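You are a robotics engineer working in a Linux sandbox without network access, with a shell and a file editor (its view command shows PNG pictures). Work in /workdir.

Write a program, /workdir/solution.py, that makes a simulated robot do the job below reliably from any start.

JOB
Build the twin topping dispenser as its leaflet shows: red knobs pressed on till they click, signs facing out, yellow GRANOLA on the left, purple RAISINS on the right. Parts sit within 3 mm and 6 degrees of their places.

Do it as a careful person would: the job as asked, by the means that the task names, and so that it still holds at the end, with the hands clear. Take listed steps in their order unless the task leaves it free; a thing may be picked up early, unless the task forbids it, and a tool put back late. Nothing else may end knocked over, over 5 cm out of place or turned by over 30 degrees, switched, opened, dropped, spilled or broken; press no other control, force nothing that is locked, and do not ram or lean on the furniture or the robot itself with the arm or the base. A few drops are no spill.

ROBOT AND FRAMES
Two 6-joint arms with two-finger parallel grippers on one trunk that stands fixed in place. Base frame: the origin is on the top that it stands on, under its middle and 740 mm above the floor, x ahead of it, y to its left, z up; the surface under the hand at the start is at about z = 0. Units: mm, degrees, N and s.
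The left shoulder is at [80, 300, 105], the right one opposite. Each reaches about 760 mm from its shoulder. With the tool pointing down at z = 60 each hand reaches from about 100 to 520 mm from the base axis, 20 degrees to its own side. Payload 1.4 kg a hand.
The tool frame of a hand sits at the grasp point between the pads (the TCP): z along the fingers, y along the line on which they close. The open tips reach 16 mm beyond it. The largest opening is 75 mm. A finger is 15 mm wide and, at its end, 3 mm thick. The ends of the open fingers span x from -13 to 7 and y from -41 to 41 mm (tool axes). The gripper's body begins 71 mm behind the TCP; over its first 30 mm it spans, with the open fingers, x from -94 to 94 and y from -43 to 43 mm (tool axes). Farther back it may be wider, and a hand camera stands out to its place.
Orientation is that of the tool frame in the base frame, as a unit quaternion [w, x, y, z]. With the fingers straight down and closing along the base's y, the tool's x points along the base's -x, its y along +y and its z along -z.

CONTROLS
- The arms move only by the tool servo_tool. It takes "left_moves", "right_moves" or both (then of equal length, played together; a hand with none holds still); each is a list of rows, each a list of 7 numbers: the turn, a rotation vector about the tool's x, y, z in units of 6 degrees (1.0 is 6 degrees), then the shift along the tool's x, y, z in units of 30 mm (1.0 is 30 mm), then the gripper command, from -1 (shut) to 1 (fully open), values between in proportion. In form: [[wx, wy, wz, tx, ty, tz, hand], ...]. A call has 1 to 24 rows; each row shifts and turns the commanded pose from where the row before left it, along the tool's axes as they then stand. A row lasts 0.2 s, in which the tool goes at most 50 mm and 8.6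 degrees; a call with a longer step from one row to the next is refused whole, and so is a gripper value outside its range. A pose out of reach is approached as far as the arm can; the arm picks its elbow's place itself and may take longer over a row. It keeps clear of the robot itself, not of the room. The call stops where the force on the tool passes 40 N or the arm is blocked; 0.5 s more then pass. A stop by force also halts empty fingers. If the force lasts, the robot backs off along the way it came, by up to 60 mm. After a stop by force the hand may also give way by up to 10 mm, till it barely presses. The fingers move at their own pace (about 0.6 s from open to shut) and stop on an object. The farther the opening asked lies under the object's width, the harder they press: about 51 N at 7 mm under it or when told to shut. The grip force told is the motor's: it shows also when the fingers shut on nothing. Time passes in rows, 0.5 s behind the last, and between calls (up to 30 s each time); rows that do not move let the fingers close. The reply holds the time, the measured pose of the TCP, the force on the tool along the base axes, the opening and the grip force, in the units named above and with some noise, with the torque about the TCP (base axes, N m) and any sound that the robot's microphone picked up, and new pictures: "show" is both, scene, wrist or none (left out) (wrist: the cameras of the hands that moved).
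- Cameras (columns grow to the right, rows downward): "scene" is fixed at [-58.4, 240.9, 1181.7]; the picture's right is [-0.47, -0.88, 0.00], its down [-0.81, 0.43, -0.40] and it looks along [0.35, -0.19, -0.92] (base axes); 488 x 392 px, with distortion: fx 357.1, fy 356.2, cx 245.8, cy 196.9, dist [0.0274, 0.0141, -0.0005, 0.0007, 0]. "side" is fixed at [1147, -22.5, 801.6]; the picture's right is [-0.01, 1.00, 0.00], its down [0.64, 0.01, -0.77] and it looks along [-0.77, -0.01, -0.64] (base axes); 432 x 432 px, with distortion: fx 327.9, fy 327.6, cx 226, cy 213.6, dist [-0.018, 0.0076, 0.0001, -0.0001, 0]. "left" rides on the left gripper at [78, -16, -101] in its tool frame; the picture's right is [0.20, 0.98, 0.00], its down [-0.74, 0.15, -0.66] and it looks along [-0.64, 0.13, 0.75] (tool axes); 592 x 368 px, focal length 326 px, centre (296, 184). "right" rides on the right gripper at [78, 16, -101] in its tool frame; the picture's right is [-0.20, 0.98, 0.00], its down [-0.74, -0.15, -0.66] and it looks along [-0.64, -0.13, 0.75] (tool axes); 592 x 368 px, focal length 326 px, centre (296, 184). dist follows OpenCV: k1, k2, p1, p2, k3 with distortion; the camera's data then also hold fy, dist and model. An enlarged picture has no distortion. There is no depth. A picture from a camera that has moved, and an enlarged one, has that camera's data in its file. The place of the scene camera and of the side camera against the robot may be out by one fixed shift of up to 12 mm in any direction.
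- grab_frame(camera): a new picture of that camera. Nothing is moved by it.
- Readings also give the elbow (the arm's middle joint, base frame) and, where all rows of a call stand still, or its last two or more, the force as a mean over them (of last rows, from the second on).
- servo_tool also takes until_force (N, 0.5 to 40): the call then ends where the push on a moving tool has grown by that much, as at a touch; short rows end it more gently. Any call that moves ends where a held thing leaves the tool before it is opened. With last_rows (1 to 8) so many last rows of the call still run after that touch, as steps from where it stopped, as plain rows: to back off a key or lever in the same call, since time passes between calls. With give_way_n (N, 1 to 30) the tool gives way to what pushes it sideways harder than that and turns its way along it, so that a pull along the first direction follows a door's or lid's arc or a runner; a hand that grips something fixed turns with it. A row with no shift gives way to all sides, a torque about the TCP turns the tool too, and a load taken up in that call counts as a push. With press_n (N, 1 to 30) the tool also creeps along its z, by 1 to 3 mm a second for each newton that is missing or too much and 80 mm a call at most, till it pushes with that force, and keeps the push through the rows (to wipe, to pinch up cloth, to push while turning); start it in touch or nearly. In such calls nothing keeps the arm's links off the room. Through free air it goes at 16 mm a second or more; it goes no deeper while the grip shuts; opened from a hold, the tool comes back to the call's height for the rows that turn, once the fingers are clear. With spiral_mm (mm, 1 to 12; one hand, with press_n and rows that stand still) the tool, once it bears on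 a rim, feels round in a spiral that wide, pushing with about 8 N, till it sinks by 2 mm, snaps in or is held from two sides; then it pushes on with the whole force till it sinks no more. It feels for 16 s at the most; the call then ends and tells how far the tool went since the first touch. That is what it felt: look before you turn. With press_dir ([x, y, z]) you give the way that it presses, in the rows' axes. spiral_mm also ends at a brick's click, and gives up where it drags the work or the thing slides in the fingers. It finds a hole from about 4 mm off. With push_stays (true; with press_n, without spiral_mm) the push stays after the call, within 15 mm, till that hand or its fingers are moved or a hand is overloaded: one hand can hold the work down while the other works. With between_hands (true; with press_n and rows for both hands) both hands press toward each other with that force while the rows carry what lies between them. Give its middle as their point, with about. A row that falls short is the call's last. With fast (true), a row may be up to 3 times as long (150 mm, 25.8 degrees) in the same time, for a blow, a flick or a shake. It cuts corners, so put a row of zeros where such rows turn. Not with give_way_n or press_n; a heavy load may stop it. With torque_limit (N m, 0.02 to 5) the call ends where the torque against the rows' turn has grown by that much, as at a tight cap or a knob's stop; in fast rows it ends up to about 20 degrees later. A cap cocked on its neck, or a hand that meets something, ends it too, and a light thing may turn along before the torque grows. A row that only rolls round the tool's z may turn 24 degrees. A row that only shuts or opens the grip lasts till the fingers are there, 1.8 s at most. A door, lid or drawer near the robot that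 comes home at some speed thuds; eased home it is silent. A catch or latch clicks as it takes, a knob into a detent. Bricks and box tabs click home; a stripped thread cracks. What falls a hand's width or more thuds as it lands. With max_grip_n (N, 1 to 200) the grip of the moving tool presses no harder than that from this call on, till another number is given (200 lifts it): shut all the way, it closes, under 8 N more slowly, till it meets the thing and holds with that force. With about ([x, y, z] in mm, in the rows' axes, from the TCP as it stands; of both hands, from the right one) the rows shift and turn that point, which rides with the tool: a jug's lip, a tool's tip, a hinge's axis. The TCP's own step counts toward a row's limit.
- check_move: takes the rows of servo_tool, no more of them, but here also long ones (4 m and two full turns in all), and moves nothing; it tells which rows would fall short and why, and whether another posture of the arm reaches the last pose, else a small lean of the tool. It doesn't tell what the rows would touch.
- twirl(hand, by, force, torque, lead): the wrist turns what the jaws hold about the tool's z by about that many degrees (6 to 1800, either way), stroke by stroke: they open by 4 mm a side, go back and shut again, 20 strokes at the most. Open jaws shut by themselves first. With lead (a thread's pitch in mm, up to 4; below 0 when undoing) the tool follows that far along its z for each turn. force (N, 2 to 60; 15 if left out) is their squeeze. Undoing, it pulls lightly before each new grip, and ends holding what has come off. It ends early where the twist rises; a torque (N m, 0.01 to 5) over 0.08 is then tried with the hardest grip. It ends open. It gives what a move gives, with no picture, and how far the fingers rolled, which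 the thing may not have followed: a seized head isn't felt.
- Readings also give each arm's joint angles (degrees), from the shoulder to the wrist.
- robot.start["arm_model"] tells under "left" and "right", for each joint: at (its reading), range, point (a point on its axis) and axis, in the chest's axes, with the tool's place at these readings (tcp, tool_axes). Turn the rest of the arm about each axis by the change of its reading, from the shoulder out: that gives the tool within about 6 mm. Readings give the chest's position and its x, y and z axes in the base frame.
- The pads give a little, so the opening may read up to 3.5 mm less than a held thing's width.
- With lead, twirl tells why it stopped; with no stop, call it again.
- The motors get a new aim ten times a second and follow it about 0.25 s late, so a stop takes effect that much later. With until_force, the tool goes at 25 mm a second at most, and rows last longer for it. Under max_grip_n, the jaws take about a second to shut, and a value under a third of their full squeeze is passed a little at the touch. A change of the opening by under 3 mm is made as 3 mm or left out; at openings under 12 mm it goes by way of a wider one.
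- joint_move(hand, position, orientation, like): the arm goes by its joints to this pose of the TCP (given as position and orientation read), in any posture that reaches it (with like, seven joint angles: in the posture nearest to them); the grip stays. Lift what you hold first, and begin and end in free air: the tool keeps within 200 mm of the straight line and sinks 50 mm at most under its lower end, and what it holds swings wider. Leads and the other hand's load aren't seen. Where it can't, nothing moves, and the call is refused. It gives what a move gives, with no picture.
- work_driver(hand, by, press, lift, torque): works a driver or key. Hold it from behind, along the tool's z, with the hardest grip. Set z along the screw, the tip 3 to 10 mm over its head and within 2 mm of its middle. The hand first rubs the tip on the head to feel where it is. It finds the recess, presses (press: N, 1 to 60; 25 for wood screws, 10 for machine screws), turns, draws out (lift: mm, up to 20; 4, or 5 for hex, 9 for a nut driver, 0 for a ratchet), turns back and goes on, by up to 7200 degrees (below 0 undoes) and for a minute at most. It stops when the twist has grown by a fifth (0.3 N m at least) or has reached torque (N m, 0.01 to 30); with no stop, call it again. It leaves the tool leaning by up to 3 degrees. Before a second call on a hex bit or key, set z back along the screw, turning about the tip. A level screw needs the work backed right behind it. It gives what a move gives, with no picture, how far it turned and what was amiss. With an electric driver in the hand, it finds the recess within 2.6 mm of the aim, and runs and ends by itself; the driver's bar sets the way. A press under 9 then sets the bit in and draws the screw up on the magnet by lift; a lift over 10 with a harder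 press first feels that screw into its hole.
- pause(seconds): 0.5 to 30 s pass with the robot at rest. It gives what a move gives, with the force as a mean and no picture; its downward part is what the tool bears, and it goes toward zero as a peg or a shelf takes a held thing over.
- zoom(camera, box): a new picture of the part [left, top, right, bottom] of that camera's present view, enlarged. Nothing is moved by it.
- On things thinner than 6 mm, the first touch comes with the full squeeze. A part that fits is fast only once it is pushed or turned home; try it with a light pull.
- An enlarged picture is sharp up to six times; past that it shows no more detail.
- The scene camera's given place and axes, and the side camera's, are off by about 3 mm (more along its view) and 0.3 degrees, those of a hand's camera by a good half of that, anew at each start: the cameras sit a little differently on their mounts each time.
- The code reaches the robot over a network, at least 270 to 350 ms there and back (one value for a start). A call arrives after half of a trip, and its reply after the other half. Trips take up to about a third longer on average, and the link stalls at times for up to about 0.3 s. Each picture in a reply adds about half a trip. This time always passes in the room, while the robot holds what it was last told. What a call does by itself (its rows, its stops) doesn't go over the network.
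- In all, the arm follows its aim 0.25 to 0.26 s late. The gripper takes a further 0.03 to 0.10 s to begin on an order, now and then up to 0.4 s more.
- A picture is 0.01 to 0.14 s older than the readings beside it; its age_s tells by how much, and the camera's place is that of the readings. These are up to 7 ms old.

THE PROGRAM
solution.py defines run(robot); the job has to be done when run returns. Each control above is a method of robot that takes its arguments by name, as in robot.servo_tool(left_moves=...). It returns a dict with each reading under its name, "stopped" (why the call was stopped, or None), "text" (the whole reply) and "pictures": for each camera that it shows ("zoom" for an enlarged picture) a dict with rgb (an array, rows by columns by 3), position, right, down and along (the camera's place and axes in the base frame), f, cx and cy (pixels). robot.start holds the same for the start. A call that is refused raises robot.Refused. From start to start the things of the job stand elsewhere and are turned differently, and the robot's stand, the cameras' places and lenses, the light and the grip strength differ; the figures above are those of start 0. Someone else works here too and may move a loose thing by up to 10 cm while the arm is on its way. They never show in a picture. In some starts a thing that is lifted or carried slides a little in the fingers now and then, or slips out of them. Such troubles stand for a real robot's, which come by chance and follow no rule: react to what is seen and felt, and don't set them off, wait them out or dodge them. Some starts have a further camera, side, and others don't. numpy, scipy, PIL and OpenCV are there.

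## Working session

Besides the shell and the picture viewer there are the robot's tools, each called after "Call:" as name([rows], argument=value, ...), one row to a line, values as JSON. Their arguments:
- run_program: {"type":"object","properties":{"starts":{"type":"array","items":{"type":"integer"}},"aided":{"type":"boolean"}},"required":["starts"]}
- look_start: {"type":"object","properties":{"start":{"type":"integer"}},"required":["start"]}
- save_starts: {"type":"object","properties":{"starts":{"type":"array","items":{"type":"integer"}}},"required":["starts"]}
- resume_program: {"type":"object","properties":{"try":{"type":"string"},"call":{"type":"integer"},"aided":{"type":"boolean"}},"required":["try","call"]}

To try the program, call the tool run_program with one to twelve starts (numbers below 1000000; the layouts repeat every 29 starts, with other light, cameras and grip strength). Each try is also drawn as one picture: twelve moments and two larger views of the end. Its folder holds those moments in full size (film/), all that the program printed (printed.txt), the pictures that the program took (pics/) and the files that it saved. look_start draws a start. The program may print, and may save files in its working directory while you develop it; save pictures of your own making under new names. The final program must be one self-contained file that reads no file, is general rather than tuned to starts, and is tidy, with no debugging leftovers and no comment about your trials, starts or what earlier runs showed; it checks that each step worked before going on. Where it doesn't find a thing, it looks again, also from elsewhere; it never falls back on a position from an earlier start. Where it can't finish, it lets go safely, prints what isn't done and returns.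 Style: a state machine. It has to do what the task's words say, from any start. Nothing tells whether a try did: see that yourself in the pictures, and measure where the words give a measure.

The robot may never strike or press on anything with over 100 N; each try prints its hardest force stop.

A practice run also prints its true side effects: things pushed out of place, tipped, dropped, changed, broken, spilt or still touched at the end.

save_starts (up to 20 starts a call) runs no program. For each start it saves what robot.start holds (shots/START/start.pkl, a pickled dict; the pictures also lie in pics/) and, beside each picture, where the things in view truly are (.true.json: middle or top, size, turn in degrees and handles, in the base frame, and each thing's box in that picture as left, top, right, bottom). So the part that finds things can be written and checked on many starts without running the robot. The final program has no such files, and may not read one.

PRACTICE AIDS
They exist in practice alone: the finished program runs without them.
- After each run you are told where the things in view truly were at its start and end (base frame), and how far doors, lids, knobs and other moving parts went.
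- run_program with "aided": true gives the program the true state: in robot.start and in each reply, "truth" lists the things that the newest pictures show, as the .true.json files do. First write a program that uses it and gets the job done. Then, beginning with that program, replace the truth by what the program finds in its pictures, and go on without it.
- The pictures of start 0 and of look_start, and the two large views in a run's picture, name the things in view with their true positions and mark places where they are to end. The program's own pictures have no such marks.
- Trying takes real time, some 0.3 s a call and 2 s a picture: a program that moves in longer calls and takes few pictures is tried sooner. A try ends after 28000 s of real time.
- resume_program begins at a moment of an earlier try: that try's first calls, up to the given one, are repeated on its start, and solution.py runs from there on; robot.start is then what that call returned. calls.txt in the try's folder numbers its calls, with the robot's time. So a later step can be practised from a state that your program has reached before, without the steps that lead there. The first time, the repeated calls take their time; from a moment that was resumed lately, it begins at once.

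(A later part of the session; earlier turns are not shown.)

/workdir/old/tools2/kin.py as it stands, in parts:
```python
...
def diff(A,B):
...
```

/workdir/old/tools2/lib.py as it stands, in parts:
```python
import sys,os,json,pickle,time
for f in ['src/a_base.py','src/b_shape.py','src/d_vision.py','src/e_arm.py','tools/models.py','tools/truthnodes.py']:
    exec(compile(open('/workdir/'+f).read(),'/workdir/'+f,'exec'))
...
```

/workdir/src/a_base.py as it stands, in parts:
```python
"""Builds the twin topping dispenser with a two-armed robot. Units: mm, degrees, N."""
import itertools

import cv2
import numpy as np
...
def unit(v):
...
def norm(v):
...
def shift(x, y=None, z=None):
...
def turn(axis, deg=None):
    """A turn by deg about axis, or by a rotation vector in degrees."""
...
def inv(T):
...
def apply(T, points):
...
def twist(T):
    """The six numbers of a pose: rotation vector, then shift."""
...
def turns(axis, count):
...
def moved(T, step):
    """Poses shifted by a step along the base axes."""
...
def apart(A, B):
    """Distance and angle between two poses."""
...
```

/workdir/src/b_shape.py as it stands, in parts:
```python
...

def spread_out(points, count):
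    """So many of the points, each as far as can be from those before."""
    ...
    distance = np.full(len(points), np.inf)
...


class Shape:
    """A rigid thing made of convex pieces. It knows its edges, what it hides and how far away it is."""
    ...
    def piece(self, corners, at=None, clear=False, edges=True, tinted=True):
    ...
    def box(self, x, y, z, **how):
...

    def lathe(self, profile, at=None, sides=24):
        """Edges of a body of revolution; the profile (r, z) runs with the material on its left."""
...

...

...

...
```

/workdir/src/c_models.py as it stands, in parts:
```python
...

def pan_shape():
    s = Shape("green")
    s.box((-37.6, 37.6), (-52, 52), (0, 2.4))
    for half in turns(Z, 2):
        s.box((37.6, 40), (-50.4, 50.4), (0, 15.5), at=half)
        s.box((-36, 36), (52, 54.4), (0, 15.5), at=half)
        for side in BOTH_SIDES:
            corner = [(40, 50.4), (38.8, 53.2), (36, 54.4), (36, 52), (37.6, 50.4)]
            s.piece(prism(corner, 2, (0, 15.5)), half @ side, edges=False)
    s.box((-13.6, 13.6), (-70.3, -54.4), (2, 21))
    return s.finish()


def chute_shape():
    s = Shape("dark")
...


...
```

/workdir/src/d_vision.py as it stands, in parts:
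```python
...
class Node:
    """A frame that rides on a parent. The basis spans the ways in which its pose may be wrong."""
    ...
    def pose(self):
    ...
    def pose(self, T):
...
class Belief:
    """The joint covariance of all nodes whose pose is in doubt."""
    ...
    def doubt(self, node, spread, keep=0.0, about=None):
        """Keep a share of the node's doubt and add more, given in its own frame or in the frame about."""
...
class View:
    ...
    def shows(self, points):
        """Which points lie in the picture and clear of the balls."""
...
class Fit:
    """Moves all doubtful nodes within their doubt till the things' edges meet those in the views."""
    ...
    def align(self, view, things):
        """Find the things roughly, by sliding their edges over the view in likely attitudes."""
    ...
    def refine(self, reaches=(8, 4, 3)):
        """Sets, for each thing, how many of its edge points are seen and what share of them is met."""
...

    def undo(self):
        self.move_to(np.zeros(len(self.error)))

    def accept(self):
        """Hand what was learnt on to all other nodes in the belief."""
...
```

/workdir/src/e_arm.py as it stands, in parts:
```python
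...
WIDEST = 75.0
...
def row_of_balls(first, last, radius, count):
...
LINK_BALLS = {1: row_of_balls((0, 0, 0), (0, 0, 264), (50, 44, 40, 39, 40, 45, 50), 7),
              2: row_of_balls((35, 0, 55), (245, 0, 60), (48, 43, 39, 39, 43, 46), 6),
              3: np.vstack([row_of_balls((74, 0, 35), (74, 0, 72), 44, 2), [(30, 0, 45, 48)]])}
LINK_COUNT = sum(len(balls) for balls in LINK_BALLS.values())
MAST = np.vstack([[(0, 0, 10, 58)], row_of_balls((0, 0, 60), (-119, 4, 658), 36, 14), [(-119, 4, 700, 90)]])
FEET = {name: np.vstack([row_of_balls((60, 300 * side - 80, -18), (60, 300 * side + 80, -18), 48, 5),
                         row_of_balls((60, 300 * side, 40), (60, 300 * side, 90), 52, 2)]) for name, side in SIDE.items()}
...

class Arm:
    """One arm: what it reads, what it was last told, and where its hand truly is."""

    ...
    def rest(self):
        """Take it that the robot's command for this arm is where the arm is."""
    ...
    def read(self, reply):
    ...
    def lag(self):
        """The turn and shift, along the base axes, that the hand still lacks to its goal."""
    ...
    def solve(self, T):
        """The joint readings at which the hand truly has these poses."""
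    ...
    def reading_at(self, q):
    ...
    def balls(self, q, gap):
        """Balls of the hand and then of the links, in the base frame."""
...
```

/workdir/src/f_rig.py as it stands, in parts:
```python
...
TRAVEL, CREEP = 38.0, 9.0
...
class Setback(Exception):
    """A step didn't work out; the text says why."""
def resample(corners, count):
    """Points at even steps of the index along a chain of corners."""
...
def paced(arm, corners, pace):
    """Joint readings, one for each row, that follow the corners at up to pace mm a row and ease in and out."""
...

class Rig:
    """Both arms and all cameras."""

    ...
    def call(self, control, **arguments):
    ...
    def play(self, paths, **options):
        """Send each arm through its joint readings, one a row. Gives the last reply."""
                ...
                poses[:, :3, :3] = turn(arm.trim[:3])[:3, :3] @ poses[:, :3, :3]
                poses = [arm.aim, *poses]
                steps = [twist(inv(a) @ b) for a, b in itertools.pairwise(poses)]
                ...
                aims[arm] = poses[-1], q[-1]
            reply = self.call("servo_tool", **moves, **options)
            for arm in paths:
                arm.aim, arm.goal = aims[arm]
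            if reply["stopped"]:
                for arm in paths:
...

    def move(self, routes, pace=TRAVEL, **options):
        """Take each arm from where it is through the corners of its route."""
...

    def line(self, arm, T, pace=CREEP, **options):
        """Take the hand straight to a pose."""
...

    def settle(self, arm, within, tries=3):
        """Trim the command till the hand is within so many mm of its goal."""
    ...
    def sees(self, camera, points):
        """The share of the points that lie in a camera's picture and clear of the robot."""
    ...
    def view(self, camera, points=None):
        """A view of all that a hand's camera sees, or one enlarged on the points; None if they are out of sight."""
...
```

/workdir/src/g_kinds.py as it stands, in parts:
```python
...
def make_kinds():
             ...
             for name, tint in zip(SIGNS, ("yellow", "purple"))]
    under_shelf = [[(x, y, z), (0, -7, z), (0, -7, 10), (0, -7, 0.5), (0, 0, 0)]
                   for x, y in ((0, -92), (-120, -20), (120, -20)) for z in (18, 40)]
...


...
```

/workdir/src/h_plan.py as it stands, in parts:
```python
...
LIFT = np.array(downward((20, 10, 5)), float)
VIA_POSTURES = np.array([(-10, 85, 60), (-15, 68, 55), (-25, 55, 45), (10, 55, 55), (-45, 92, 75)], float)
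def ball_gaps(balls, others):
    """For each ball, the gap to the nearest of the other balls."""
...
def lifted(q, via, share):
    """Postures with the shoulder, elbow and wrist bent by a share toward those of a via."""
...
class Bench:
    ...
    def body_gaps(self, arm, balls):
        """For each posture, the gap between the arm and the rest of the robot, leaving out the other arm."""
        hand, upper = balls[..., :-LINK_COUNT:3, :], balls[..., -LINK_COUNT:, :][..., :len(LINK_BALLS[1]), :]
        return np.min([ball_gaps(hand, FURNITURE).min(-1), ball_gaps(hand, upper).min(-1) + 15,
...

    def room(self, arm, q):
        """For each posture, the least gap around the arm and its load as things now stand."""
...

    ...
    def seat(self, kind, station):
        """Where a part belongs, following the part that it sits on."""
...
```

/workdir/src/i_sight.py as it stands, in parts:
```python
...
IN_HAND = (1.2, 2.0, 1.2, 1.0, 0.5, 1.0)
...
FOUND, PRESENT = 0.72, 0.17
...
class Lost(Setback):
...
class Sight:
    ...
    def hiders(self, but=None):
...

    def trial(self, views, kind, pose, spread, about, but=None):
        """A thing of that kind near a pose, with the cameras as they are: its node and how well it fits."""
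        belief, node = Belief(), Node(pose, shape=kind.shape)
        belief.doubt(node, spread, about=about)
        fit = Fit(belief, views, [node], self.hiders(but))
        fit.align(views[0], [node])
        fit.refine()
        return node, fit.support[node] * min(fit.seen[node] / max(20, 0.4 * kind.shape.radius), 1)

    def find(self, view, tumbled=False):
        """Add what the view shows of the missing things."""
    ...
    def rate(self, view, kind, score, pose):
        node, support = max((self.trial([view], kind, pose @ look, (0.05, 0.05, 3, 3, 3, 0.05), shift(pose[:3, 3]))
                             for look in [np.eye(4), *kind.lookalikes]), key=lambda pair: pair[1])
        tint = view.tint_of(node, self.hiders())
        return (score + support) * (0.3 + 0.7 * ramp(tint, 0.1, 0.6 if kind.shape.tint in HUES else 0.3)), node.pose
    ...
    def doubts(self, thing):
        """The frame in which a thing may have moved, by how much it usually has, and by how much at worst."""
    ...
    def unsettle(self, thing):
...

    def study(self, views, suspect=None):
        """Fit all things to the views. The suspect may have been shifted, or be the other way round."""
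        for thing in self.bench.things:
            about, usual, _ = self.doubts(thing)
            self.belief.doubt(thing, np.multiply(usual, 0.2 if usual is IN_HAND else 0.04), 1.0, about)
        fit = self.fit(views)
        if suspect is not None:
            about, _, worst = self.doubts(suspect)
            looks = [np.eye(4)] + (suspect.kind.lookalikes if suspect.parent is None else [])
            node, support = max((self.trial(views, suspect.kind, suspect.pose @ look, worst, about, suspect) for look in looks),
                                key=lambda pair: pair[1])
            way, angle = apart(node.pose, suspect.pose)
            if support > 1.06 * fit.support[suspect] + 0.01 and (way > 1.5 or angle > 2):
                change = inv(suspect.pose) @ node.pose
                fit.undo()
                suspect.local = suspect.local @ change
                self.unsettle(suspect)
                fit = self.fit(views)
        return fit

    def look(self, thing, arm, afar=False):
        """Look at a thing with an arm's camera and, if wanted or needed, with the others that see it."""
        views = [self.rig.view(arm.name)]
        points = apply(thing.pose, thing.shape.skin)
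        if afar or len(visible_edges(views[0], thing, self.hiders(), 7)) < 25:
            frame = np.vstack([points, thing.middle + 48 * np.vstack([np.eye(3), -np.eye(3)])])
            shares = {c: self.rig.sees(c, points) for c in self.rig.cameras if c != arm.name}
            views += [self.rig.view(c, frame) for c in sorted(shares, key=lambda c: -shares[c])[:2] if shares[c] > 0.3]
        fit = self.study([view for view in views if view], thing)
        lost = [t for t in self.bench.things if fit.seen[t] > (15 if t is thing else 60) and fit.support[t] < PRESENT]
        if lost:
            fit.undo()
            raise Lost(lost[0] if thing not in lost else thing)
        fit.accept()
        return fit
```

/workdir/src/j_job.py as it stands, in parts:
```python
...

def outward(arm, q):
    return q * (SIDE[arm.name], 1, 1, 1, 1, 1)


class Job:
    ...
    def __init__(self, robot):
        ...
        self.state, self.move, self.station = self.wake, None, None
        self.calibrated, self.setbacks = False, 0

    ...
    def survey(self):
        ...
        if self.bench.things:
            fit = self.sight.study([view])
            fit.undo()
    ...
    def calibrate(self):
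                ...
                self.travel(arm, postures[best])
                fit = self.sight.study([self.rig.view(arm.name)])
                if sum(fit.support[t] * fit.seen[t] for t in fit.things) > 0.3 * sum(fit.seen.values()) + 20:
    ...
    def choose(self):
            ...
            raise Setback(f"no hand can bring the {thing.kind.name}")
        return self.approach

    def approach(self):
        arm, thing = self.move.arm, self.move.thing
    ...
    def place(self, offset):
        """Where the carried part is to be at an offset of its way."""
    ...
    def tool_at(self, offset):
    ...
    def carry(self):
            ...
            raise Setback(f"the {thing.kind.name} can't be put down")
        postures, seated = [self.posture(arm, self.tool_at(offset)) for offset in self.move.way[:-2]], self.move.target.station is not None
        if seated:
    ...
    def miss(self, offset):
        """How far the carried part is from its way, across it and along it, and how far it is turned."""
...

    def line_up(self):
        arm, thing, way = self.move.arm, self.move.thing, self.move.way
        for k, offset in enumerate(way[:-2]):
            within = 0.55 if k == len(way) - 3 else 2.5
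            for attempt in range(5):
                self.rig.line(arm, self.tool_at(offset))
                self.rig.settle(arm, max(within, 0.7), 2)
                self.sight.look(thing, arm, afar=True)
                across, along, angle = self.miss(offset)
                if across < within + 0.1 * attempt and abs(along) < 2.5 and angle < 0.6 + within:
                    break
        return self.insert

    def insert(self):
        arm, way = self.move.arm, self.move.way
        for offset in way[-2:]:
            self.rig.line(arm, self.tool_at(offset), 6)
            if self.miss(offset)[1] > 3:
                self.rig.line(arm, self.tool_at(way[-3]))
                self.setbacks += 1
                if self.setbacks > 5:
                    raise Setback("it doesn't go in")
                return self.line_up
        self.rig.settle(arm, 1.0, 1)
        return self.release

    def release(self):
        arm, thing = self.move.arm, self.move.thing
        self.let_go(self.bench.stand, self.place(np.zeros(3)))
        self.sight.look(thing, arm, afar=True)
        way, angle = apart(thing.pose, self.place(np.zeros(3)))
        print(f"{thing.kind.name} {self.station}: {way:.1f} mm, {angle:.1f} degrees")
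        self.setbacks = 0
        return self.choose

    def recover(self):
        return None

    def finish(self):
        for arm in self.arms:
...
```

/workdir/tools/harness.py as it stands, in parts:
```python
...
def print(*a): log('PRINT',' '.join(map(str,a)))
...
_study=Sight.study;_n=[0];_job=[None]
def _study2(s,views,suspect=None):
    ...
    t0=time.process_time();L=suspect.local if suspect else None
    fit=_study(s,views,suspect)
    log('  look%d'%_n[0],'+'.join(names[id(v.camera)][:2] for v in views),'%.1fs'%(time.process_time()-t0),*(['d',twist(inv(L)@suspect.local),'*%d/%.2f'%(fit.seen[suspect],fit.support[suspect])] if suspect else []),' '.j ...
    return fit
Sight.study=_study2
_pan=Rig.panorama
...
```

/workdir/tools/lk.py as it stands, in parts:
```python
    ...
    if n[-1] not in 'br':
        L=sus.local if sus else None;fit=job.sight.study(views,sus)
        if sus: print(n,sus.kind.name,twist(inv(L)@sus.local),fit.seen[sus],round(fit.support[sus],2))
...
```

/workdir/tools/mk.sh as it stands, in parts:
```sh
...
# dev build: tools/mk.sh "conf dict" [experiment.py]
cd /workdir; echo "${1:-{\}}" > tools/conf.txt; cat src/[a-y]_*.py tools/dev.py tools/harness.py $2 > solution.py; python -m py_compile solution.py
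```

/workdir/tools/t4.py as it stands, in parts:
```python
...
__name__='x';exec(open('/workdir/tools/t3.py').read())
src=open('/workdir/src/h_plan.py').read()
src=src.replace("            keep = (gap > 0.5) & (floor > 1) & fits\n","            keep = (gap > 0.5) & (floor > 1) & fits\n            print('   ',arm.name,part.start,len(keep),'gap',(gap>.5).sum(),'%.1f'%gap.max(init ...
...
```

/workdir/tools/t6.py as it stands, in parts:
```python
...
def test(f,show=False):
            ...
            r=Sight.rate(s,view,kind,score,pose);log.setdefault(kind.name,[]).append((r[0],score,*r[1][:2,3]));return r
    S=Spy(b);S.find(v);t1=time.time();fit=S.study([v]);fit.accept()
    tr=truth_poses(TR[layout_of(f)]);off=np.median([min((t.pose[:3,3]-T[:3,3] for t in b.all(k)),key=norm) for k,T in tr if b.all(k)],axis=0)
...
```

```bash
cd /workdir && python - <<'E'
def sub(p,old,new,end=None):
    s=open(p).read()
    if end is not None: old=s[s.index(old):s.index(end,s.index(old))]
    assert old in s,old
    open(p,'w').write(s.replace(old,new,1))
sub('src/b_shape.py','    def lathe(','''    def lathe(self, profile, at=None, sides=24, stretch=(0, 0)):
        """Edges of a body of revolution, its quarters drawn apart by stretch. The profile (r, z) runs with the
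        material on its left; where it bends by little, only the outline shows."""
        at = np.eye(4) if at is None else at
        first = len(self.corners)
        self.corners.extend(apply(at, swept(profile, sides, stretch).reshape(-1, 3)))
        run = unit(np.diff(profile, axis=0))

        def normal(band, k):
            a = (k + 1) * 2 * np.pi / sides
            return at[:3, :3] @ (run[band, 1] * np.cos(a), run[band, 1] * np.sin(a), -run[band, 0])

        for band, k in itertools.product(range(len(run)), range(sides)):
            i = first + band * sides + k
            if band:
                j, rounded = first + band * sides + (k + 1) % sides, run[band - 1] @ run[band] > 0.85
                self.lines.append((i, j, normal(band - 1, k), normal(band, k), rounded, False, False))
            if run[band, 1] > 0.2:
                self.lines.append((i, i + sides, normal(band, k - 1), normal(band, k), True, False, False))

    def rod(self, radius, span, at=None, tinted=True):
        """The body of a round piece whose edges come from lathe."""
        self.piece(swept([(radius - 0.1, z) for z in span], 16).reshape(-1, 3), at, edges=False, tinted=tinted)

    def ring(self, profile, sides=12, stretch=(0, 0)):
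        """The body of a hollow round piece with a convex profile (r, z)."""
        points = swept(profile, sides, stretch)
        for k in range(sides):
            self.piece(points[:, [k - 1, k]].reshape(-1, 3), edges=False)

''','    def finish(')
sub('src/b_shape.py','def spread_out(','''def swept(profile, sides, stretch=(0, 0)):
    """For each point (r, z) of a profile, its places around the z axis."""
    spokes = (turn(Z, 180 / sides) @ turns(Z, sides))[:, :2, 0]
    return np.array([np.c_[r * spokes + np.sign(spokes) * stretch, np.full(sides, z)] for r, z in profile])


def spread_out(''')
sub('src/c_models.py','def pan_shape','''def pan_shape():
    s, stretch = Shape("green"), (33.1, 47.6)
    s.box((-37.5, 37.5), (-52, 52), (0.1, 2.3), edges=False)
    s.ring([(4.9, 1), (6.4, 1), (6.9, 2.1), (6.9, 14.8), (6.3, 15.7), (5.4, 15.7), (4.9, 14.8)], 8, stretch)
    s.lathe([(0, 0), (5, 0), (6, 0.27), (6.73, 1), (7, 2), (7, 14.8), (6.84, 15.4), (6.4, 15.84), (5.8, 16), (5.2, 15.84),
             (4.76, 15.4), (4.6, 14.8), (4.6, 2.7), (0, 2.4)], None, 16, stretch)
    s.box((-13.6, 13.6), (-70.3, -54.4), (6, 21.5))
    return s.finish()


''','def chute_shape')
sub('src/d_vision.py','''    def undo(self):''','''    def evidence(self, thing):
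        """How many more of the thing's edge points are met than would be by chance."""
        return self.seen[thing] * (self.support[thing] - 0.22)

    def undo(self):''')
sub('src/i_sight.py','    def trial(','''    def trial(self, views, kind, pose, spread, about, but=None):
        """Fit a thing of that kind near a pose, with the cameras as they are."""
        belief, node = Belief(), Node(pose, shape=kind.shape)
        belief.doubt(node, spread, about=about)
        fit = Fit(belief, views, [node], self.hiders(but))
        fit.align(views[0], [node])
        return node, fit.refine()

''','    def find(')
sub('src/i_sight.py','        node, support = max((self.trial([view]','''        tries = [self.trial([view], kind, pose @ look, (0.05, 0.05, 3, 3, 3, 0.05), shift(pose[:3, 3]))
                 for look in [np.eye(4), *kind.lookalikes]]
        node, fit = max(tries, key=lambda pair: pair[1].support[pair[0]])
        support = fit.support[node] * min(fit.seen[node] / max(20, 0.4 * kind.shape.radius), 1)
''','        tint = view.tint_of')
s=open('src/i_sight.py').read()
s=s[:s.index('    def study(')]+'''    def study(self, views, suspect=None):
        """Fit all things to the views. Gives the fit and, if the suspect rather seems to have been shifted or to be
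        the other way round, the change that this takes."""
        fit, change = self.fit(views), None
        if suspect is not None:
            about, _, worst = self.doubts(suspect)
            looks = [np.eye(4)] + (suspect.kind.lookalikes if suspect.parent is None else [])
            node, best = max((self.trial(views, suspect.kind, suspect.pose @ look, worst, about, suspect) for look in looks),
                             key=lambda pair: pair[1].evidence(pair[0]))
            way, angle = apart(node.pose, suspect.pose)
            if best.evidence(node) > 1.1 * fit.evidence(suspect) + 1.5 and (way > 1.5 or angle > 2):
                change = inv(suspect.pose) @ node.pose
        return fit, change

    def look(self, thing, arm, afar=False):
        """Look at a thing with an arm's camera and, if wanted or needed, with the others that see it."""
        for each in self.bench.things:
            about, usual, _ = self.doubts(each)
            self.belief.doubt(each, np.multiply(usual, 0.2 if usual is IN_HAND else 0.04), 1.0, about)
        views = [self.rig.view(arm.name)]
        if not afar:
            fit, change = self.study(views, thing)
            if change is None and fit.evidence(thing) > 7:
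                return self.conclude(fit, thing)
            fit.undo()
        points = apply(thing.pose, thing.shape.skin)
        frame = np.vstack([points, thing.middle + 48 * np.vstack([np.eye(3), -np.eye(3)])])
        shares = {c: self.rig.sees(c, points) for c in self.rig.cameras if c != arm.name}
        views += filter(None, [self.rig.view(c, frame) for c in sorted(shares, key=lambda c: -shares[c])[:2] if shares[c] > 0.3])
        fit, change = self.study(views, thing)
        if change is not None:
            fit.undo()
            thing.local = thing.local @ change
            self.unsettle(thing)
            fit = self.fit(views)
        return self.conclude(fit, thing)

    def conclude(self, fit, thing):
        lost = [t for t in self.bench.things if fit.seen[t] > (15 if t is thing else 60) and fit.support[t] < PRESENT]
        if lost:
            fit.undo()
            raise Lost(lost[0] if thing not in lost else thing)
        fit.accept()
        return fit
'''
open('src/i_sight.py','w').write(s)
s=open('src/j_job.py').read()
s=s.replace("self.sight.study([view])","self.sight.fit([view])").replace("self.sight.study([self.rig.view(arm.name)])","self.sight.fit([self.rig.view(arm.name)])")
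open('src/j_job.py','w').write(s)
for f in ('tools/t6.py','tools/t7.py'):
    s=open(f).read();open(f,'w').write(s.replace('S.study(','S.fit('))
sub('tools/harness.py','    fit=_study(s,views,suspect)\n','    fit,ch=_study(s,views,suspect)\n    if ch is not None: log("  CHANGE",twist(ch))\n')
sub('tools/harness.py','    return fit\nSight.study','    return fit,ch\nSight.study')
sub('tools/lk.py','fit=job.sight.study(views,sus)','fit,ch=job.sight.study(views,sus);print(end="" if ch is None else "CHANGE %s "%twist(ch))')
# self clearance
sub('src/h_plan.py','        hand, upper = balls[','''        hand, links = balls[..., :-LINK_COUNT:2, :], balls[..., -LINK_COUNT:, :]
        return np.min([ball_gaps(hand, KEEP_OUT).min(-1), ball_gaps(hand, links[..., :len(LINK_BALLS[1]), :]).min(-1) + 3,
                       ball_gaps(links, MAST).min(-1) + 10], axis=0)

''','    def room(')
sub('src/e_arm.py','FEET = {','''PLATES = np.vstack([row_of_balls((60, y - 80, -18), (60, y + 80, -18), 48, 5) for y in (300, -300)])
COLUMNS = np.vstack([row_of_balls((60, y, 40), (60, y, 90), 52, 2) for y in (300, -300)])
FURNITURE = np.vstack([MAST, PLATES, COLUMNS])
KEEP_OUT = np.vstack([MAST, PLATES + (0, 0, 0, 4), COLUMNS + (0, 0, 0, 14)])


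''','class Arm')
sub('src/f_rig.py','            if reply["stopped"]:','''            if reply["stopped"] or "out of reach" in reply["text"]:
                for arm in paths:
                    arm.rest()
                raise Setback(f"the move stopped: {reply['stopped'] or 'out of reach'}")
        return reply

    def allows(self, arm, postures):
        """Whether the robot would let the arm go through these postures without meeting its own body."""
        way = resample([arm.goal, lifted(arm.goal, VIA_POSTURES[0], 1), lifted(postures[0], VIA_POSTURES[0], 1), postures[0]],
                       np.linspace(0, 3, 25 - len(postures))[1:])
        rows = rows_through(arm, arm.reading_at(np.vstack([way, postures])))
        text = self.call("check_move", **{arm.name + "_moves": rows})["text"]
        short = re.search(r"fall short: row ([\\d, ]+).*body", text)
        return not short or max(map(int, short[1].split(","))) <= len(way)

''','    def move(')
sub('src/f_rig.py','                poses = [arm.aim, *poses]','''                moves[arm.name + "_moves"], aims[arm] = rows_through(arm, poses), (poses[-1], q[-1])
''','            reply = self.call("servo_tool"')
sub('src/f_rig.py','class Rig:','''def rows_through(arm, poses):
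    steps = [twist(inv(a) @ b) for a, b in itertools.pairwise([arm.aim, *poses])]
    return [[*(s[:3] / 6).tolist(), *(s[3:] / 30).tolist(), 2 * arm.opening / WIDEST - 1] for s in steps]


class Rig:''')
sub('src/f_rig.py','    def move(','''    def move(self, routes, pace=TRAVEL, slack=14.0, **options):
        """Take each arm from where it is through the corners of its route, to within slack mm."""
        reply = self.play({arm: paced(arm, [arm.goal, *route], pace) for arm, route in routes.items()}, **options)
        for arm in routes:
            if norm(arm.lag()[3:]) > slack:
                raise Setback(f"the {arm.name} arm is held back")
        return reply

''','    def line(')
sub('src/a_base.py','import itertools\n','import itertools\nimport re\n')
# job
sub('src/j_job.py','''        return self.approach

''','''        poses = [moved(thing.pose, offset) @ self.move.hold for offset in LIFT[0, [0, -1]]]
        return self.approach if self.allowed(poses) and self.allowed(self.way_tools(self.move.hold)) else self.choose

    def way_tools(self, hold):
        return [self.place(offset) @ hold for offset in self.move.way]

    def allowed(self, tools):
        """Ask the robot about poses of the hand; what it refuses is shunned from now on."""
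        arm = self.move.arm
        postures = arm.solve(np.array(tools))
        if self.rig.allows(arm, postures):
            return True
        self.bench.taboo.append((arm, postures[-1]))
        if len(self.bench.taboo) > 60:
            raise Setback("the robot's own body is in the way")
        return False

''')
sub('src/j_job.py','''        postures, seated = [''','''        if not self.allowed(self.way_tools(inv(thing.local))):
            return self.carry
        self.stage, self.probes = 0, 0
        postures, seated = [''')
sub('src/j_job.py','    def line_up(self):','''    def line_up(self):
        """Go to the next point of the way and correct by sight, most closely at the last one before the seat."""
        arm, thing, way = self.move.arm, self.move.thing, self.move.way
        last, offset = self.stage == len(way) - 3, way[self.stage]
        if last:
            offset = offset + self.aside()
        for attempt in range(6):
            within = 0.6 + 0.12 * attempt if last else 3.0
            self.rig.line(arm, self.tool_at(offset))
            self.rig.settle(arm, within + 0.1, 2)
            self.sight.look(thing, arm, afar=True)
            across, along, angle = self.miss(offset)
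            if across < within and abs(along) < 1.5 + within and angle < 0.3 + within:
                self.stage += not last
                return self.insert if last else self.line_up
        raise Setback(f"the {thing.kind.name} doesn't come into line")

    def aside(self):
        """After a miss, the part is tried a little off the line that the pictures give."""
        u, v = PROBES[self.probes]
        return u * X + v * (Z if self.move.thing.kind.name == "knob" else Y)

    def insert(self):
        arm, way = self.move.arm, self.move.way
        for offset in (way[-2] + self.aside(), way[-1]):
            self.rig.line(arm, self.tool_at(offset), 6)
            if self.miss(offset)[1] > 2.8:
                self.rig.line(arm, self.tool_at(way[-3]))
                self.probes += 1
                if self.probes == len(PROBES):
                    raise Setback(f"the {self.move.thing.kind.name} doesn't go in")
                return self.line_up
        self.rig.settle(arm, 1.0, 1)
        return self.release

''','    def release(')
sub('src/j_job.py','''

def outward''','''PROBES = ((0, 0), (0, 0), (1.1, 0.6), (-1.1, -0.6), (-1.1, 1.1), (1.1, -1.1), (2, 0), (-2, 0), (0, 2), (0, -2))


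def outward''')
sub('src/j_job.py','self.calibrated, self.setbacks = False, 0','self.calibrated, self.stage, self.probes = False, 0, 0')
sub('src/j_job.py','        self.setbacks = 0\n','')
sub('src/g_kinds.py','(0, -7, 10), (0, -7, 0.5)','(0, -7, 10), (0, -7, 1)')
E
grep -n FEET src/*.py tools/*.py; tools/mk.sh "dict(stop='knob')"; python tools/t6.py runs/012_start2/pano.pkl | head -5
```

```text
tools/t5.py:14:    b=a.balls(a.q,75);circ(im,v,b[-LINK_COUNT:],sc,(0,255,255));circ(im,v,b[62:-LINK_COUNT],sc,(255,0,255));circ(im,v,FEET['right'],sc,(0,255,0))
2 012_start2 t 8.2 off [ 1. -4.] missing [] bad [] leaf [(array([ 561., -259.]), -91)]
   leaflet 0.91,0.59(562,-258) 0.81,0.48(728,-328) 0.74,0.41(-12,421) 0.72,0.45(666,-20)
   stand 1.22,0.64(328,-206) 0.64,0.44(480,470) 0.59,0.44(363,-224) 0.53,0.38(478,413)
   pan 1.23,0.71(322,-642) 1.21,0.72(193,152) 0.45,0.32(355,-641) 0.20,0.28(298,-471)
   wheel 1.30,0.64(492,-312) 1.29,0.64(501,-145) 0.72,0.47(767,8) 0.68,0.37(263,-792)
```

Call:
run_program(starts=[0,5,6,7,3])

```text
start 0: the program ran to its end; ended at 261 s after 155 calls; force stops 0; side effects: td tray1 is still touched; picture: runs/015_start0/film.png
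truly, at the start (base frame, mm): dispenser stand middle [334.0, 2.0, 54.0], turned -93.0 degrees; catch pan middle [353.0, 309.0, 11.0], turned -80.0 degrees; black chute middle [279.0, 196.0, 19.0], turned -69.0 degrees; wheel housing middle [104.0, 75.0, 20.0], turned 23.0 degrees; paddle wheel middle [492.0, 72.0, 21.0], turned -90.0 degrees; clear hopper middle [575.0, 398.0, 53.0], turned -156.0 degrees; granola sign middle [458.0, -7.0, 22.0], turned -102.0 degrees; hopper cover middle [485.0, 195.0, 16.0], turned -90.0 degrees; catch pan middle [406.0, -384.0, 11.0], turned -153.0 degrees; black chute middle [239.0, -218.0, 19.0], turned 164.0 degrees; wheel housing middle [323.0, -189.0, 20.0], turned 87.0 degrees; paddle wheel middle [480.0, -104.0, 21.0], turned -87.0 degrees; clear hopper middle [620.0, -384.0, 53.0], turned 120.0 degrees; raisins sign middle [509.0, -19.0, 22.0], turned -102.0 degrees; hopper cover middle [485.0, -215.0, 16.0], turned -90.0 degrees; red knob middle [138.0, 177.0, 15.0], turned 55.0 degrees
truly, at the end (base frame, mm): dispenser stand middle [334.0, 2.0, 54.0], turned -93.0 degrees; catch pan middle [311.0, 70.0, 21.0], turned -93.0 degrees; black chute middle [279.0, 196.0, 19.0], turned -69.0 degrees; wheel housing middle [104.0, 75.0, 20.0], turned 23.0 degrees; paddle wheel middle [492.0, 72.0, 21.0], turned -90.0 degrees; clear hopper middle [575.0, 398.0, 53.0], turned -156.0 degrees; granola sign middle [458.0, -7.0, 22.0], turned -102.0 degrees; hopper cover middle [485.0, 195.0, 16.0], turned -90.0 degrees; catch pan middle [299.0, -65.0, 33.0], turned -95.0 degrees; black chute middle [239.0, -218.0, 19.0], turned 164.0 degrees; wheel housing middle [323.0, -189.0, 20.0], turned 87.0 degrees; paddle wheel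 middle [480.0, -104.0, 21.0], turned -87.0 degrees; clear hopper middle [620.0, -384.0, 53.0], turned 120.0 degrees; raisins sign middle [509.0, -19.0, 22.0], turned -102.0 degrees; hopper cover middle [485.0, -215.0, 16.0], turned -90.0 degrees; red knob middle [138.0, 177.0, 15.0], turned 55.0 degrees
placed 1 cpu 22 calls 155

start 5: the program ran to its end; ended at 112 s after 48 calls; force stops 0; side effects: none; picture: runs/015_start5/film.png
truly, at the start (base frame, mm): dispenser stand middle [302.0, -46.0, 54.0], turned -89.0 degrees; catch pan middle [231.0, 361.0, 11.0], turned -84.0 degrees; black chute middle [34.0, 157.0, 19.0], turned -93.0 degrees; wheel housing middle [243.0, 142.0, 20.0], turned 11.0 degrees; paddle wheel middle [458.0, 101.0, 21.0], turned -106.0 degrees; clear hopper middle [559.0, 331.0, 53.0], turned 17.0 degrees; granola sign middle [447.0, 7.0, 22.0], turned -105.0 degrees; hopper cover middle [390.0, 213.0, 16.0], turned -23.0 degrees; catch pan middle [189.0, -403.0, 11.0], turned 99.0 degrees; black chute middle [481.0, -242.0, 19.0], turned 91.0 degrees; wheel housing middle [218.0, -238.0, 20.0], turned -110.0 degrees; paddle wheel middle [480.0, -172.0, 21.0], turned -89.0 degrees; clear hopper middle [435.0, -366.0, 53.0], turned 78.0 degrees; raisins sign middle [497.0, -7.0, 22.0], turned -105.0 degrees; hopper cover middle [620.0, -419.0, 16.0], turned 64.0 degrees; red knob middle [93.0, -5.0, 15.0], turned -3.0 degrees
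truly, at the end (base frame, mm): dispenser stand middle [302.0, -46.0, 54.0], turned -89.0 degrees; catch pan middle [231.0, 361.0, 11.0], turned -84.0 degrees; black chute middle [34.0, 157.0, 19.0], turned -93.0 degrees; wheel housing middle [243.0, 142.0, 20.0], turned 11.0 degrees; paddle wheel middle [458.0, 101.0, 21.0], turned -106.0 degrees; clear hopper middle [559.0, 331.0, 53.0], turned 17.0 degrees; granola sign middle [447.0, 7.0, 22.0], turned -105.0 degrees; hopper cover middle [390.0, 213.0, 16.0], turned -23.0 degrees; catch pan middle [182.0, -494.0, 11.0], turned 99.0 degrees; black chute middle [481.0, -242.0, 19.0], turned 91.0 degrees; wheel housing middle [218.0, -238.0, 20.0], turned -110.0 degrees; paddle wheel middle [480.0, -172.0, 21.0], turned -89.0 degrees; clear hopper middle [435.0, -366.0, 53.0], turned 78.0 degrees; raisins sign middle [497.0, -7.0, 22.0], turned -105.0 degrees; hopper cover middle [620.0, -419.0, 16.0], turned 64.0 degrees; red knob middle [93.0, -5.0, 15.0], turned -3.0 degrees
placed 0 cpu 18 calls 48

start 6: the program ran to its end; ended at 285 s after 177 calls; force stops 0; side effects: td tray1 is still touched; picture: runs/015_start6/film.png
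truly, at the start (base frame, mm): dispenser stand middle [327.0, -163.0, 54.0], turned -80.0 degrees; catch pan middle [363.0, 225.0, 11.0], turned 91.0 degrees; black chute middle [265.0, 91.0, 19.0], turned 5.0 degrees; wheel housing middle [170.0, 207.0, 20.0], turned 67.0 degrees; paddle wheel middle [379.0, 71.0, 21.0], turned -127.0 degrees; clear hopper middle [525.0, 263.0, 53.0], turned 82.0 degrees; granola sign middle [467.0, -124.0, 22.0], turned -91.0 degrees; hopper cover middle [492.0, 92.0, 16.0], turned -88.0 degrees; catch pan middle [289.0, -399.0, 11.0], turned 22.0 degrees; black chute middle [179.0, -140.0, 19.0], turned -93.0 degrees; wheel housing middle [106.0, -436.0, 20.0], turned 34.0 degrees; paddle wheel middle [493.0, -215.0, 21.0], turned -94.0 degrees; clear hopper middle [522.0, -556.0, 53.0], turned -101.0 degrees; raisins sign middle [519.0, -124.0, 22.0], turned -91.0 degrees; hopper cover middle [481.0, -420.0, 16.0], turned -157.0 degrees; red knob middle [142.0, -54.0, 15.0], turned -71.0 degrees
truly, at the end (base frame, mm): dispenser stand middle [327.0, -163.0, 54.0], turned -80.0 degrees; catch pan middle [363.0, 225.0, 11.0], turned 91.0 degrees; black chute middle [265.0, 91.0, 19.0], turned 5.0 degrees; wheel housing middle [170.0, 207.0, 20.0], turned 67.0 degrees; paddle wheel middle [379.0, 71.0, 21.0], turned -127.0 degrees; clear hopper middle [525.0, 263.0, 53.0], turned 82.0 degrees; granola sign middle [467.0, -124.0, 22.0], turned -91.0 degrees; hopper cover middle [492.0, 92.0, 16.0], turned -88.0 degrees; catch pan middle [291.0, -105.0, 28.0], turned -80.0 degrees; black chute middle [179.0, -140.0, 19.0], turned -93.0 degrees; wheel housing middle [106.0, -436.0, 20.0], turned 34.0 degrees; paddle wheel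 middle [493.0, -215.0, 21.0], turned -94.0 degrees; clear hopper middle [522.0, -556.0, 53.0], turned -101.0 degrees; raisins sign middle [519.0, -124.0, 22.0], turned -91.0 degrees; hopper cover middle [481.0, -420.0, 16.0], turned -157.0 degrees; red knob middle [142.0, -54.0, 15.0], turned -71.0 degrees
placed 0 cpu 29 calls 177

start 7: the program ran to its end; ended at 156 s after 76 calls; force stops 0; side effects: td tray0 is still touched; picture: runs/015_start7/film.png
truly, at the start (base frame, mm): dispenser stand middle [267.0, -58.0, 54.0], turned -83.0 degrees; catch pan middle [256.0, 312.0, 11.0], turned -17.0 degrees; black chute middle [144.0, 128.0, 19.0], turned 179.0 degrees; wheel housing middle [33.0, 122.0, 20.0], turned 98.0 degrees; paddle wheel middle [450.0, 14.0, 21.0], turned -109.0 degrees; clear hopper middle [517.0, 269.0, 53.0], turned -74.0 degrees; granola sign middle [403.0, -77.0, 22.0], turned -95.0 degrees; hopper cover middle [334.0, 157.0, 16.0], turned -90.0 degrees; catch pan middle [358.0, -515.0, 11.0], turned -90.0 degrees; black chute middle [2.0, -167.0, 19.0], turned 93.0 degrees; wheel housing middle [203.0, -276.0, 20.0], turned 152.0 degrees; paddle wheel middle [447.0, -166.0, 21.0], turned -91.0 degrees; clear hopper middle [550.0, -401.0, 53.0], turned -112.0 degrees; raisins sign middle [455.0, -82.0, 22.0], turned -95.0 degrees; hopper cover middle [448.0, -260.0, 16.0], turned -90.0 degrees; red knob middle [66.0, -74.0, 15.0], turned 25.0 degrees
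truly, at the end (base frame, mm): dispenser stand middle [267.0, -58.0, 54.0], turned -83.0 degrees; catch pan middle [235.0, -110.0, 38.0], turned -83.0 degrees; black chute middle [144.0, 128.0, 19.0], turned 179.0 degrees; wheel housing middle [33.0, 122.0, 20.0], turned 98.0 degrees; paddle wheel middle [450.0, 14.0, 21.0], turned -109.0 degrees; clear hopper middle [517.0, 269.0, 53.0], turned -74.0 degrees; granola sign middle [403.0, -77.0, 22.0], turned -95.0 degrees; hopper cover middle [334.0, 157.0, 16.0], turned -90.0 degrees; catch pan middle [358.0, -515.0, 11.0], turned -90.0 degrees; black chute middle [2.0, -167.0, 19.0], turned 93.0 degrees; wheel housing middle [203.0, -276.0, 20.0], turned 152.0 degrees; paddle wheel middle [447.0, -166.0, 21.0], turned -91.0 degrees; clear hopper middle [550.0, -401.0, 53.0], turned -112.0 degrees; raisins sign middle [455.0, -82.0, 22.0], turned -95.0 degrees; hopper cover middle [448.0, -260.0, 16.0], turned -90.0 degrees; red knob middle [66.0, -74.0, 15.0], turned 25.0 degrees
placed 0 cpu 18 calls 76

start 3: the program ran to its end; ended at 116 s after 44 calls; force stops 0; side effects: td tray1 is still touched; picture: runs/015_start3/film.png
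truly, at the start (base frame, mm): dispenser stand middle [233.0, 67.0, 54.0], turned -177.0 degrees; catch pan middle [385.0, 440.0, 11.0], turned 174.0 degrees; black chute middle [185.0, 254.0, 19.0], turned 143.0 degrees; wheel housing middle [377.0, 317.0, 20.0], turned -92.0 degrees; paddle wheel middle [466.0, 188.0, 21.0], turned -81.0 degrees; clear hopper middle [555.0, 510.0, 53.0], turned -149.0 degrees; granola sign middle [437.0, 72.0, 22.0], turned -67.0 degrees; hopper cover middle [485.0, 295.0, 16.0], turned -90.0 degrees; catch pan middle [326.0, -196.0, 11.0], turned -105.0 degrees; black chute middle [277.0, -83.0, 19.0], turned 52.0 degrees; wheel housing middle [178.0, -160.0, 20.0], turned -173.0 degrees; paddle wheel middle [482.0, -14.0, 21.0], turned -85.0 degrees; clear hopper middle [455.0, -343.0, 53.0], turned -122.0 degrees; raisins sign middle [484.0, 93.0, 22.0], turned -67.0 degrees; hopper cover middle [485.0, -115.0, 16.0], turned -90.0 degrees; red knob middle [203.0, 373.0, 15.0], turned 22.0 degrees
truly, at the end (base frame, mm): dispenser stand middle [233.0, 67.0, 54.0], turned -177.0 degrees; catch pan middle [385.0, 440.0, 11.0], turned 174.0 degrees; black chute middle [185.0, 254.0, 19.0], turned 143.0 degrees; wheel housing middle [377.0, 317.0, 20.0], turned -92.0 degrees; paddle wheel middle [466.0, 188.0, 21.0], turned -81.0 degrees; clear hopper middle [555.0, 510.0, 53.0], turned -149.0 degrees; granola sign middle [437.0, 72.0, 22.0], turned -67.0 degrees; hopper cover middle [485.0, 295.0, 16.0], turned -90.0 degrees; catch pan middle [326.0, -195.0, 31.0], turned -105.0 degrees; black chute middle [277.0, -83.0, 19.0], turned 52.0 degrees; wheel housing middle [178.0, -160.0, 20.0], turned -173.0 degrees; paddle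 wheel middle [482.0, -14.0, 21.0], turned -85.0 degrees; clear hopper middle [455.0, -343.0, 53.0], turned -122.0 degrees; raisins sign middle [484.0, 93.0, 22.0], turned -67.0 degrees; hopper cover middle [485.0, -115.0, 16.0], turned -90.0 degrees; red knob middle [203.0, 373.0, 15.0], turned 22.0 degrees
placed 0 cpu 15 calls 44
```

```bash
cd /workdir && cat > tools/tl.sh <<'E'
#!/bin/bash
# tl.sh run [lines] : tail of each log of a run number
for d in /workdir/runs/$1*; do echo "--- $(basename $d)"; grep -v " END " $d/log.txt | tail -${2:-8} | cut -c1-${3:-140} | sed 's/  */ /g'; done
E
chmod +x tools/tl.sh; tools/tl.sh 015 13
```

```text
--- 015_start0
 253.7 c146 look22 ri+si 0.2s d [-0.0 0.0 0.0 -0.0 0.0 -0.1] *47/0.63 sta 759/0.57
 253.7 c146 miss [ 0.0 -7.0 10.0] [1.2 0.0 0.2]
 255.9 c147 mv r n1 lag [ 0.0 -0.2 0.3 -0.5 -0.5 0.1] F [ 0.2 0.6 -0.5] gap 27.1
 255.9 c149 look23 ri+si 0.2s d [ 0.0 0.0 -0.0 0.0 0.0 0.0] *47/0.63 sta 757/0.57
 255.9 c149 miss [ 0.0 -7.0 10.0] [1.1 0.0 0.3]
 258.2 c150 mv r n1 lag [-0.0 -0.2 0.3 -0.5 -0.5 0.1] F [-1.3 -0.3 -0.9] gap 27.1
 258.2 c152 look24 ri+si 0.2s d [-0.0 -0.0 0.0 -0.0 0.0 -0.0] *47/0.65 sta 758/0.57
 258.2 c152 miss [ 0.0 -7.0 10.0] [1.2 0.0 0.3]
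 260.4 c153 mv r n1 lag [ 0.1 -0.1 0.2 -0.1 0.1 -0.2] F [-0.8 0.8 -1.1] gap 27.1
 260.4 c155 look25 ri+si 0.2s d [ 0.0 -0.0 0.1 -0.1 0.2 -0.0] *47/0.63 sta 756/0.58
 260.4 c155 miss [ 0.0 -7.0 10.0] [1.3 0.4 0.2]
 260.4 c155 PRINT line_up: the pan doesn't come into line
 260.4 c155 == recover pan right st 1 cost 1.9 w 27 [-120.0 -20.0 40.0] [0.0 0.0 0.0] cpu 22
--- 015_start3
 106.2 c36 mv l n6 lag [ 0.0 -0.2 -0.2 -0.6 0.8 -0.7] F [-1.4 8.6 -2.0] gap 45.1
 106.2 c37 look2 le 0.2s d [ 0.0 0.0 0.1 0.1 -0.1 -0.0] *95/0.53 
 106.2 c37 == grasp pan left st 0 cost 1.8 w 27 [ 0.0 -92.0 18.0] [0.0 0.0 0.0] cpu 14
 108.3 c38 mv l n3 lag [-0.5 -0.2 -0.2 -0.3 0.6 0.7] F [-0.1 -0.3 0.0] gap 45.1
 110.0 c39 mv l n4 lag [ 0.0 0.0 -0.3 0.9 2.1 -2.9] F [-0.4 0.6 1.2] gap 45.1
 111.0 c40 mv l n1 lag [-0.6 -0.1 0.1 0.2 -0.9 5.0] F [ 0.5 -2.2 1.2] gap 45.1
 112.0 c41 mv l n1 lag [-0.7 -0.1 0.1 0.4 -1.1 5.2] F [-0.1 1.6 -0.8] gap 45.1
 113.2 c42 mv l n1 lag [-0.5 -0.0 0.2 0.8 -1.5 4.0] F [-0.3 1.1 0.6] gap 27.3
 114.8 c43 mv l n4 lag [-0.4 -0.1 0.2 0.7 -2.0 4.8] F [-0.3 2.0 -2.2] gap 27.3
 114.8 c44 look3 le 0.2s d [-0.6 0.6 0.9 -1.7 0.7 0.7] *40/0.56 
 114.8 c44 == carry pan left st 0 cost 1.8 w 27 [ 0.0 -92.0 18.0] [0.0 0.0 0.0] cpu 14
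 114.8 c44 PRINT carry: the pan can't be put down
 114.8 c44 == recover pan left st 0 cost inf w 27 [ 0.0 -92.0 18.0] [0.0 0.0 0.0] cpu 15
--- 015_start5
 98.8 c37 == choose cpu 14
 98.8 c39 == approach pan right st 0 cost 3.9 w 27 [-120.0 -20.0 40.0] [0.0 0.0 0.0] cpu 17
 105.6 c40 mv r n14 lag [-0.1 0.3 -0.1 -0.0 -2.0 -1.3] F [-0.8 -0.9 -0.2] gap 44.9
 105.6 c41 look1 ri 0.1s d [ 0.0 -0.0 -0.1 -0.1 0.2 -0.0] *3/0.46 hop 349/0.32
 105.6 c43 look2 ri+sc+si 0.2s d [-0.0 0.0 0.6 -0.1 -0.1 -0.0] *292/0.41 hop 358/0.31
 109.5 c44 mv r n6 lag [ 0.2 0.4 0.2 -1.3 0.6 -2.4] F [-0.2 -0.2 1.8] gap 44.9
 110.5 c45 mv r n1 lag [-0.0 0.0 -0.0 0.1 -0.3 0.1] F [0.4 0.5 0.8] gap 44.9
 110.5 c46 CHANGE [ 0.0 -0.0 174.0 -11.7 9.3 -0.0]
 110.5 c46 look3 ri 0.1s d [ 0.0 -0.0 0.0 -0.0 -0.0 -0.0] *106/0.02 
 110.5 c48 CHANGE [ -0.0 -0.0 175.3 -12.2 9.8 -0.0]
 110.5 c48 look4 ri+si+sc 0.2s d [-0.0 -0.0 0.0 -0.0 -0.0 0.0] *344/0.06 
 110.5 c48 PRINT approach: the pan isn't where it was
 110.5 c48 == recover pan right st 0 cost 3.9 w 27 [-120.0 -20.0 40.0] [0.0 0.0 0.0] cpu 18
--- 015_start6
 275.7 c168 look33 le+sc 0.2s d [-0.0 0.0 0.0 -0.1 -0.1 0.0] *34/0.62 sta 568/0.56
 275.7 c168 miss [ 1.1 -6.4 10.0] [ 1.6 -0.3 0.4]
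 278.1 c169 mv l n1 lag [-0.1 0.4 -0.2 -1.0 0.0 0.4] F [ 0.3 -0.5 -0.8] gap 27.3
 278.1 c171 look34 le+sc 0.2s d [-0.0 0.0 0.1 -0.1 -0.1 -0.0] *34/0.62 sta 566/0.56
 278.1 c171 miss [ 1.1 -6.4 10.0] [ 1.5 -0.3 0.4]
 280.6 c172 mv l n1 lag [-0.1 0.4 -0.2 -0.9 0.0 0.3] F [ 0.3 -0.7 0.3] gap 27.3
 280.6 c174 look35 le+sc 0.2s d [ 0.0 0.0 0.0 -0.0 -0.0 0.0] *34/0.62 sta 566/0.56
 280.6 c174 miss [ 1.1 -6.4 10.0] [ 1.4 -0.2 0.4]
 283.2 c175 mv l n1 lag [-0.2 0.4 -0.3 -0.7 0.1 0.2] F [ 0.4 -0.6 0.6] gap 27.3
 283.2 c177 look36 le+sc 0.2s d [-0.0 0.0 0.0 -0.0 -0.0 0.0] *34/0.62 sta 566/0.56
 283.2 c177 miss [ 1.1 -6.4 10.0] [ 1.3 -0.2 0.4]
 283.2 c177 PRINT line_up: the pan doesn't come into line
 283.2 c177 == recover pan left st 0 cost 0.9 w 27 [-120.0 -20.0 40.0] [0.0 0.0 0.0] cpu 29
--- 015_start7
 147.8 c67 look9 le+sc 0.1s d [ 0.1 0.2 0.2 -0.2 0.1 0.2] *132/0.55 sta 566/0.56
 147.8 c67 miss [120.0 -20.0 18.0] [ 4.8 -1.8 0.9]
 150.0 c68 mv l n1 lag [-0.7 -0.1 -0.4 -1.4 -1.1 1.6] F [-0.8 -5.9 -0.2] gap 27.0
 150.0 c70 look10 le+sc 0.1s d [ 0.0 0.1 0.1 -0.1 0.1 0.0] *134/0.56 sta 562/0.57
 150.0 c70 miss [120.0 -20.0 18.0] [ 5.1 -2.2 0.9]
 152.2 c71 mv l n1 lag [-0.9 -0.1 -0.4 -1.0 -1.3 1.9] F [-0.4 -1.3 -1.0] gap 27.0
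 152.2 c73 look11 le+sc 0.1s d [-0.1 0.1 0.0 -0.0 -0.0 -0.1] *132/0.57 sta 562/0.56
 152.2 c73 miss [120.0 -20.0 18.0] [ 5.1 -2.2 1.0]
 154.5 c74 mv l n1 lag [-0.5 -0.2 -0.3 -1.1 -1.1 1.7] F [-0.6 -4.2 -0.1] gap 27.0
 154.5 c76 look12 le+sc 0.1s d [-0.1 -0.1 0.2 -0.2 -0.0 -0.2] *137/0.57 sta 561/0.57
 154.5 c76 miss [120.0 -20.0 18.0] [ 5.6 -2.2 0.8]
 154.5 c76 PRINT line_up: the pan doesn't come into line
 154.5 c76 == recover pan left st 0 cost 1.1 w 27 [120.0 -20.0 18.0] [0.0 0.0 0.0] cpu 18
```

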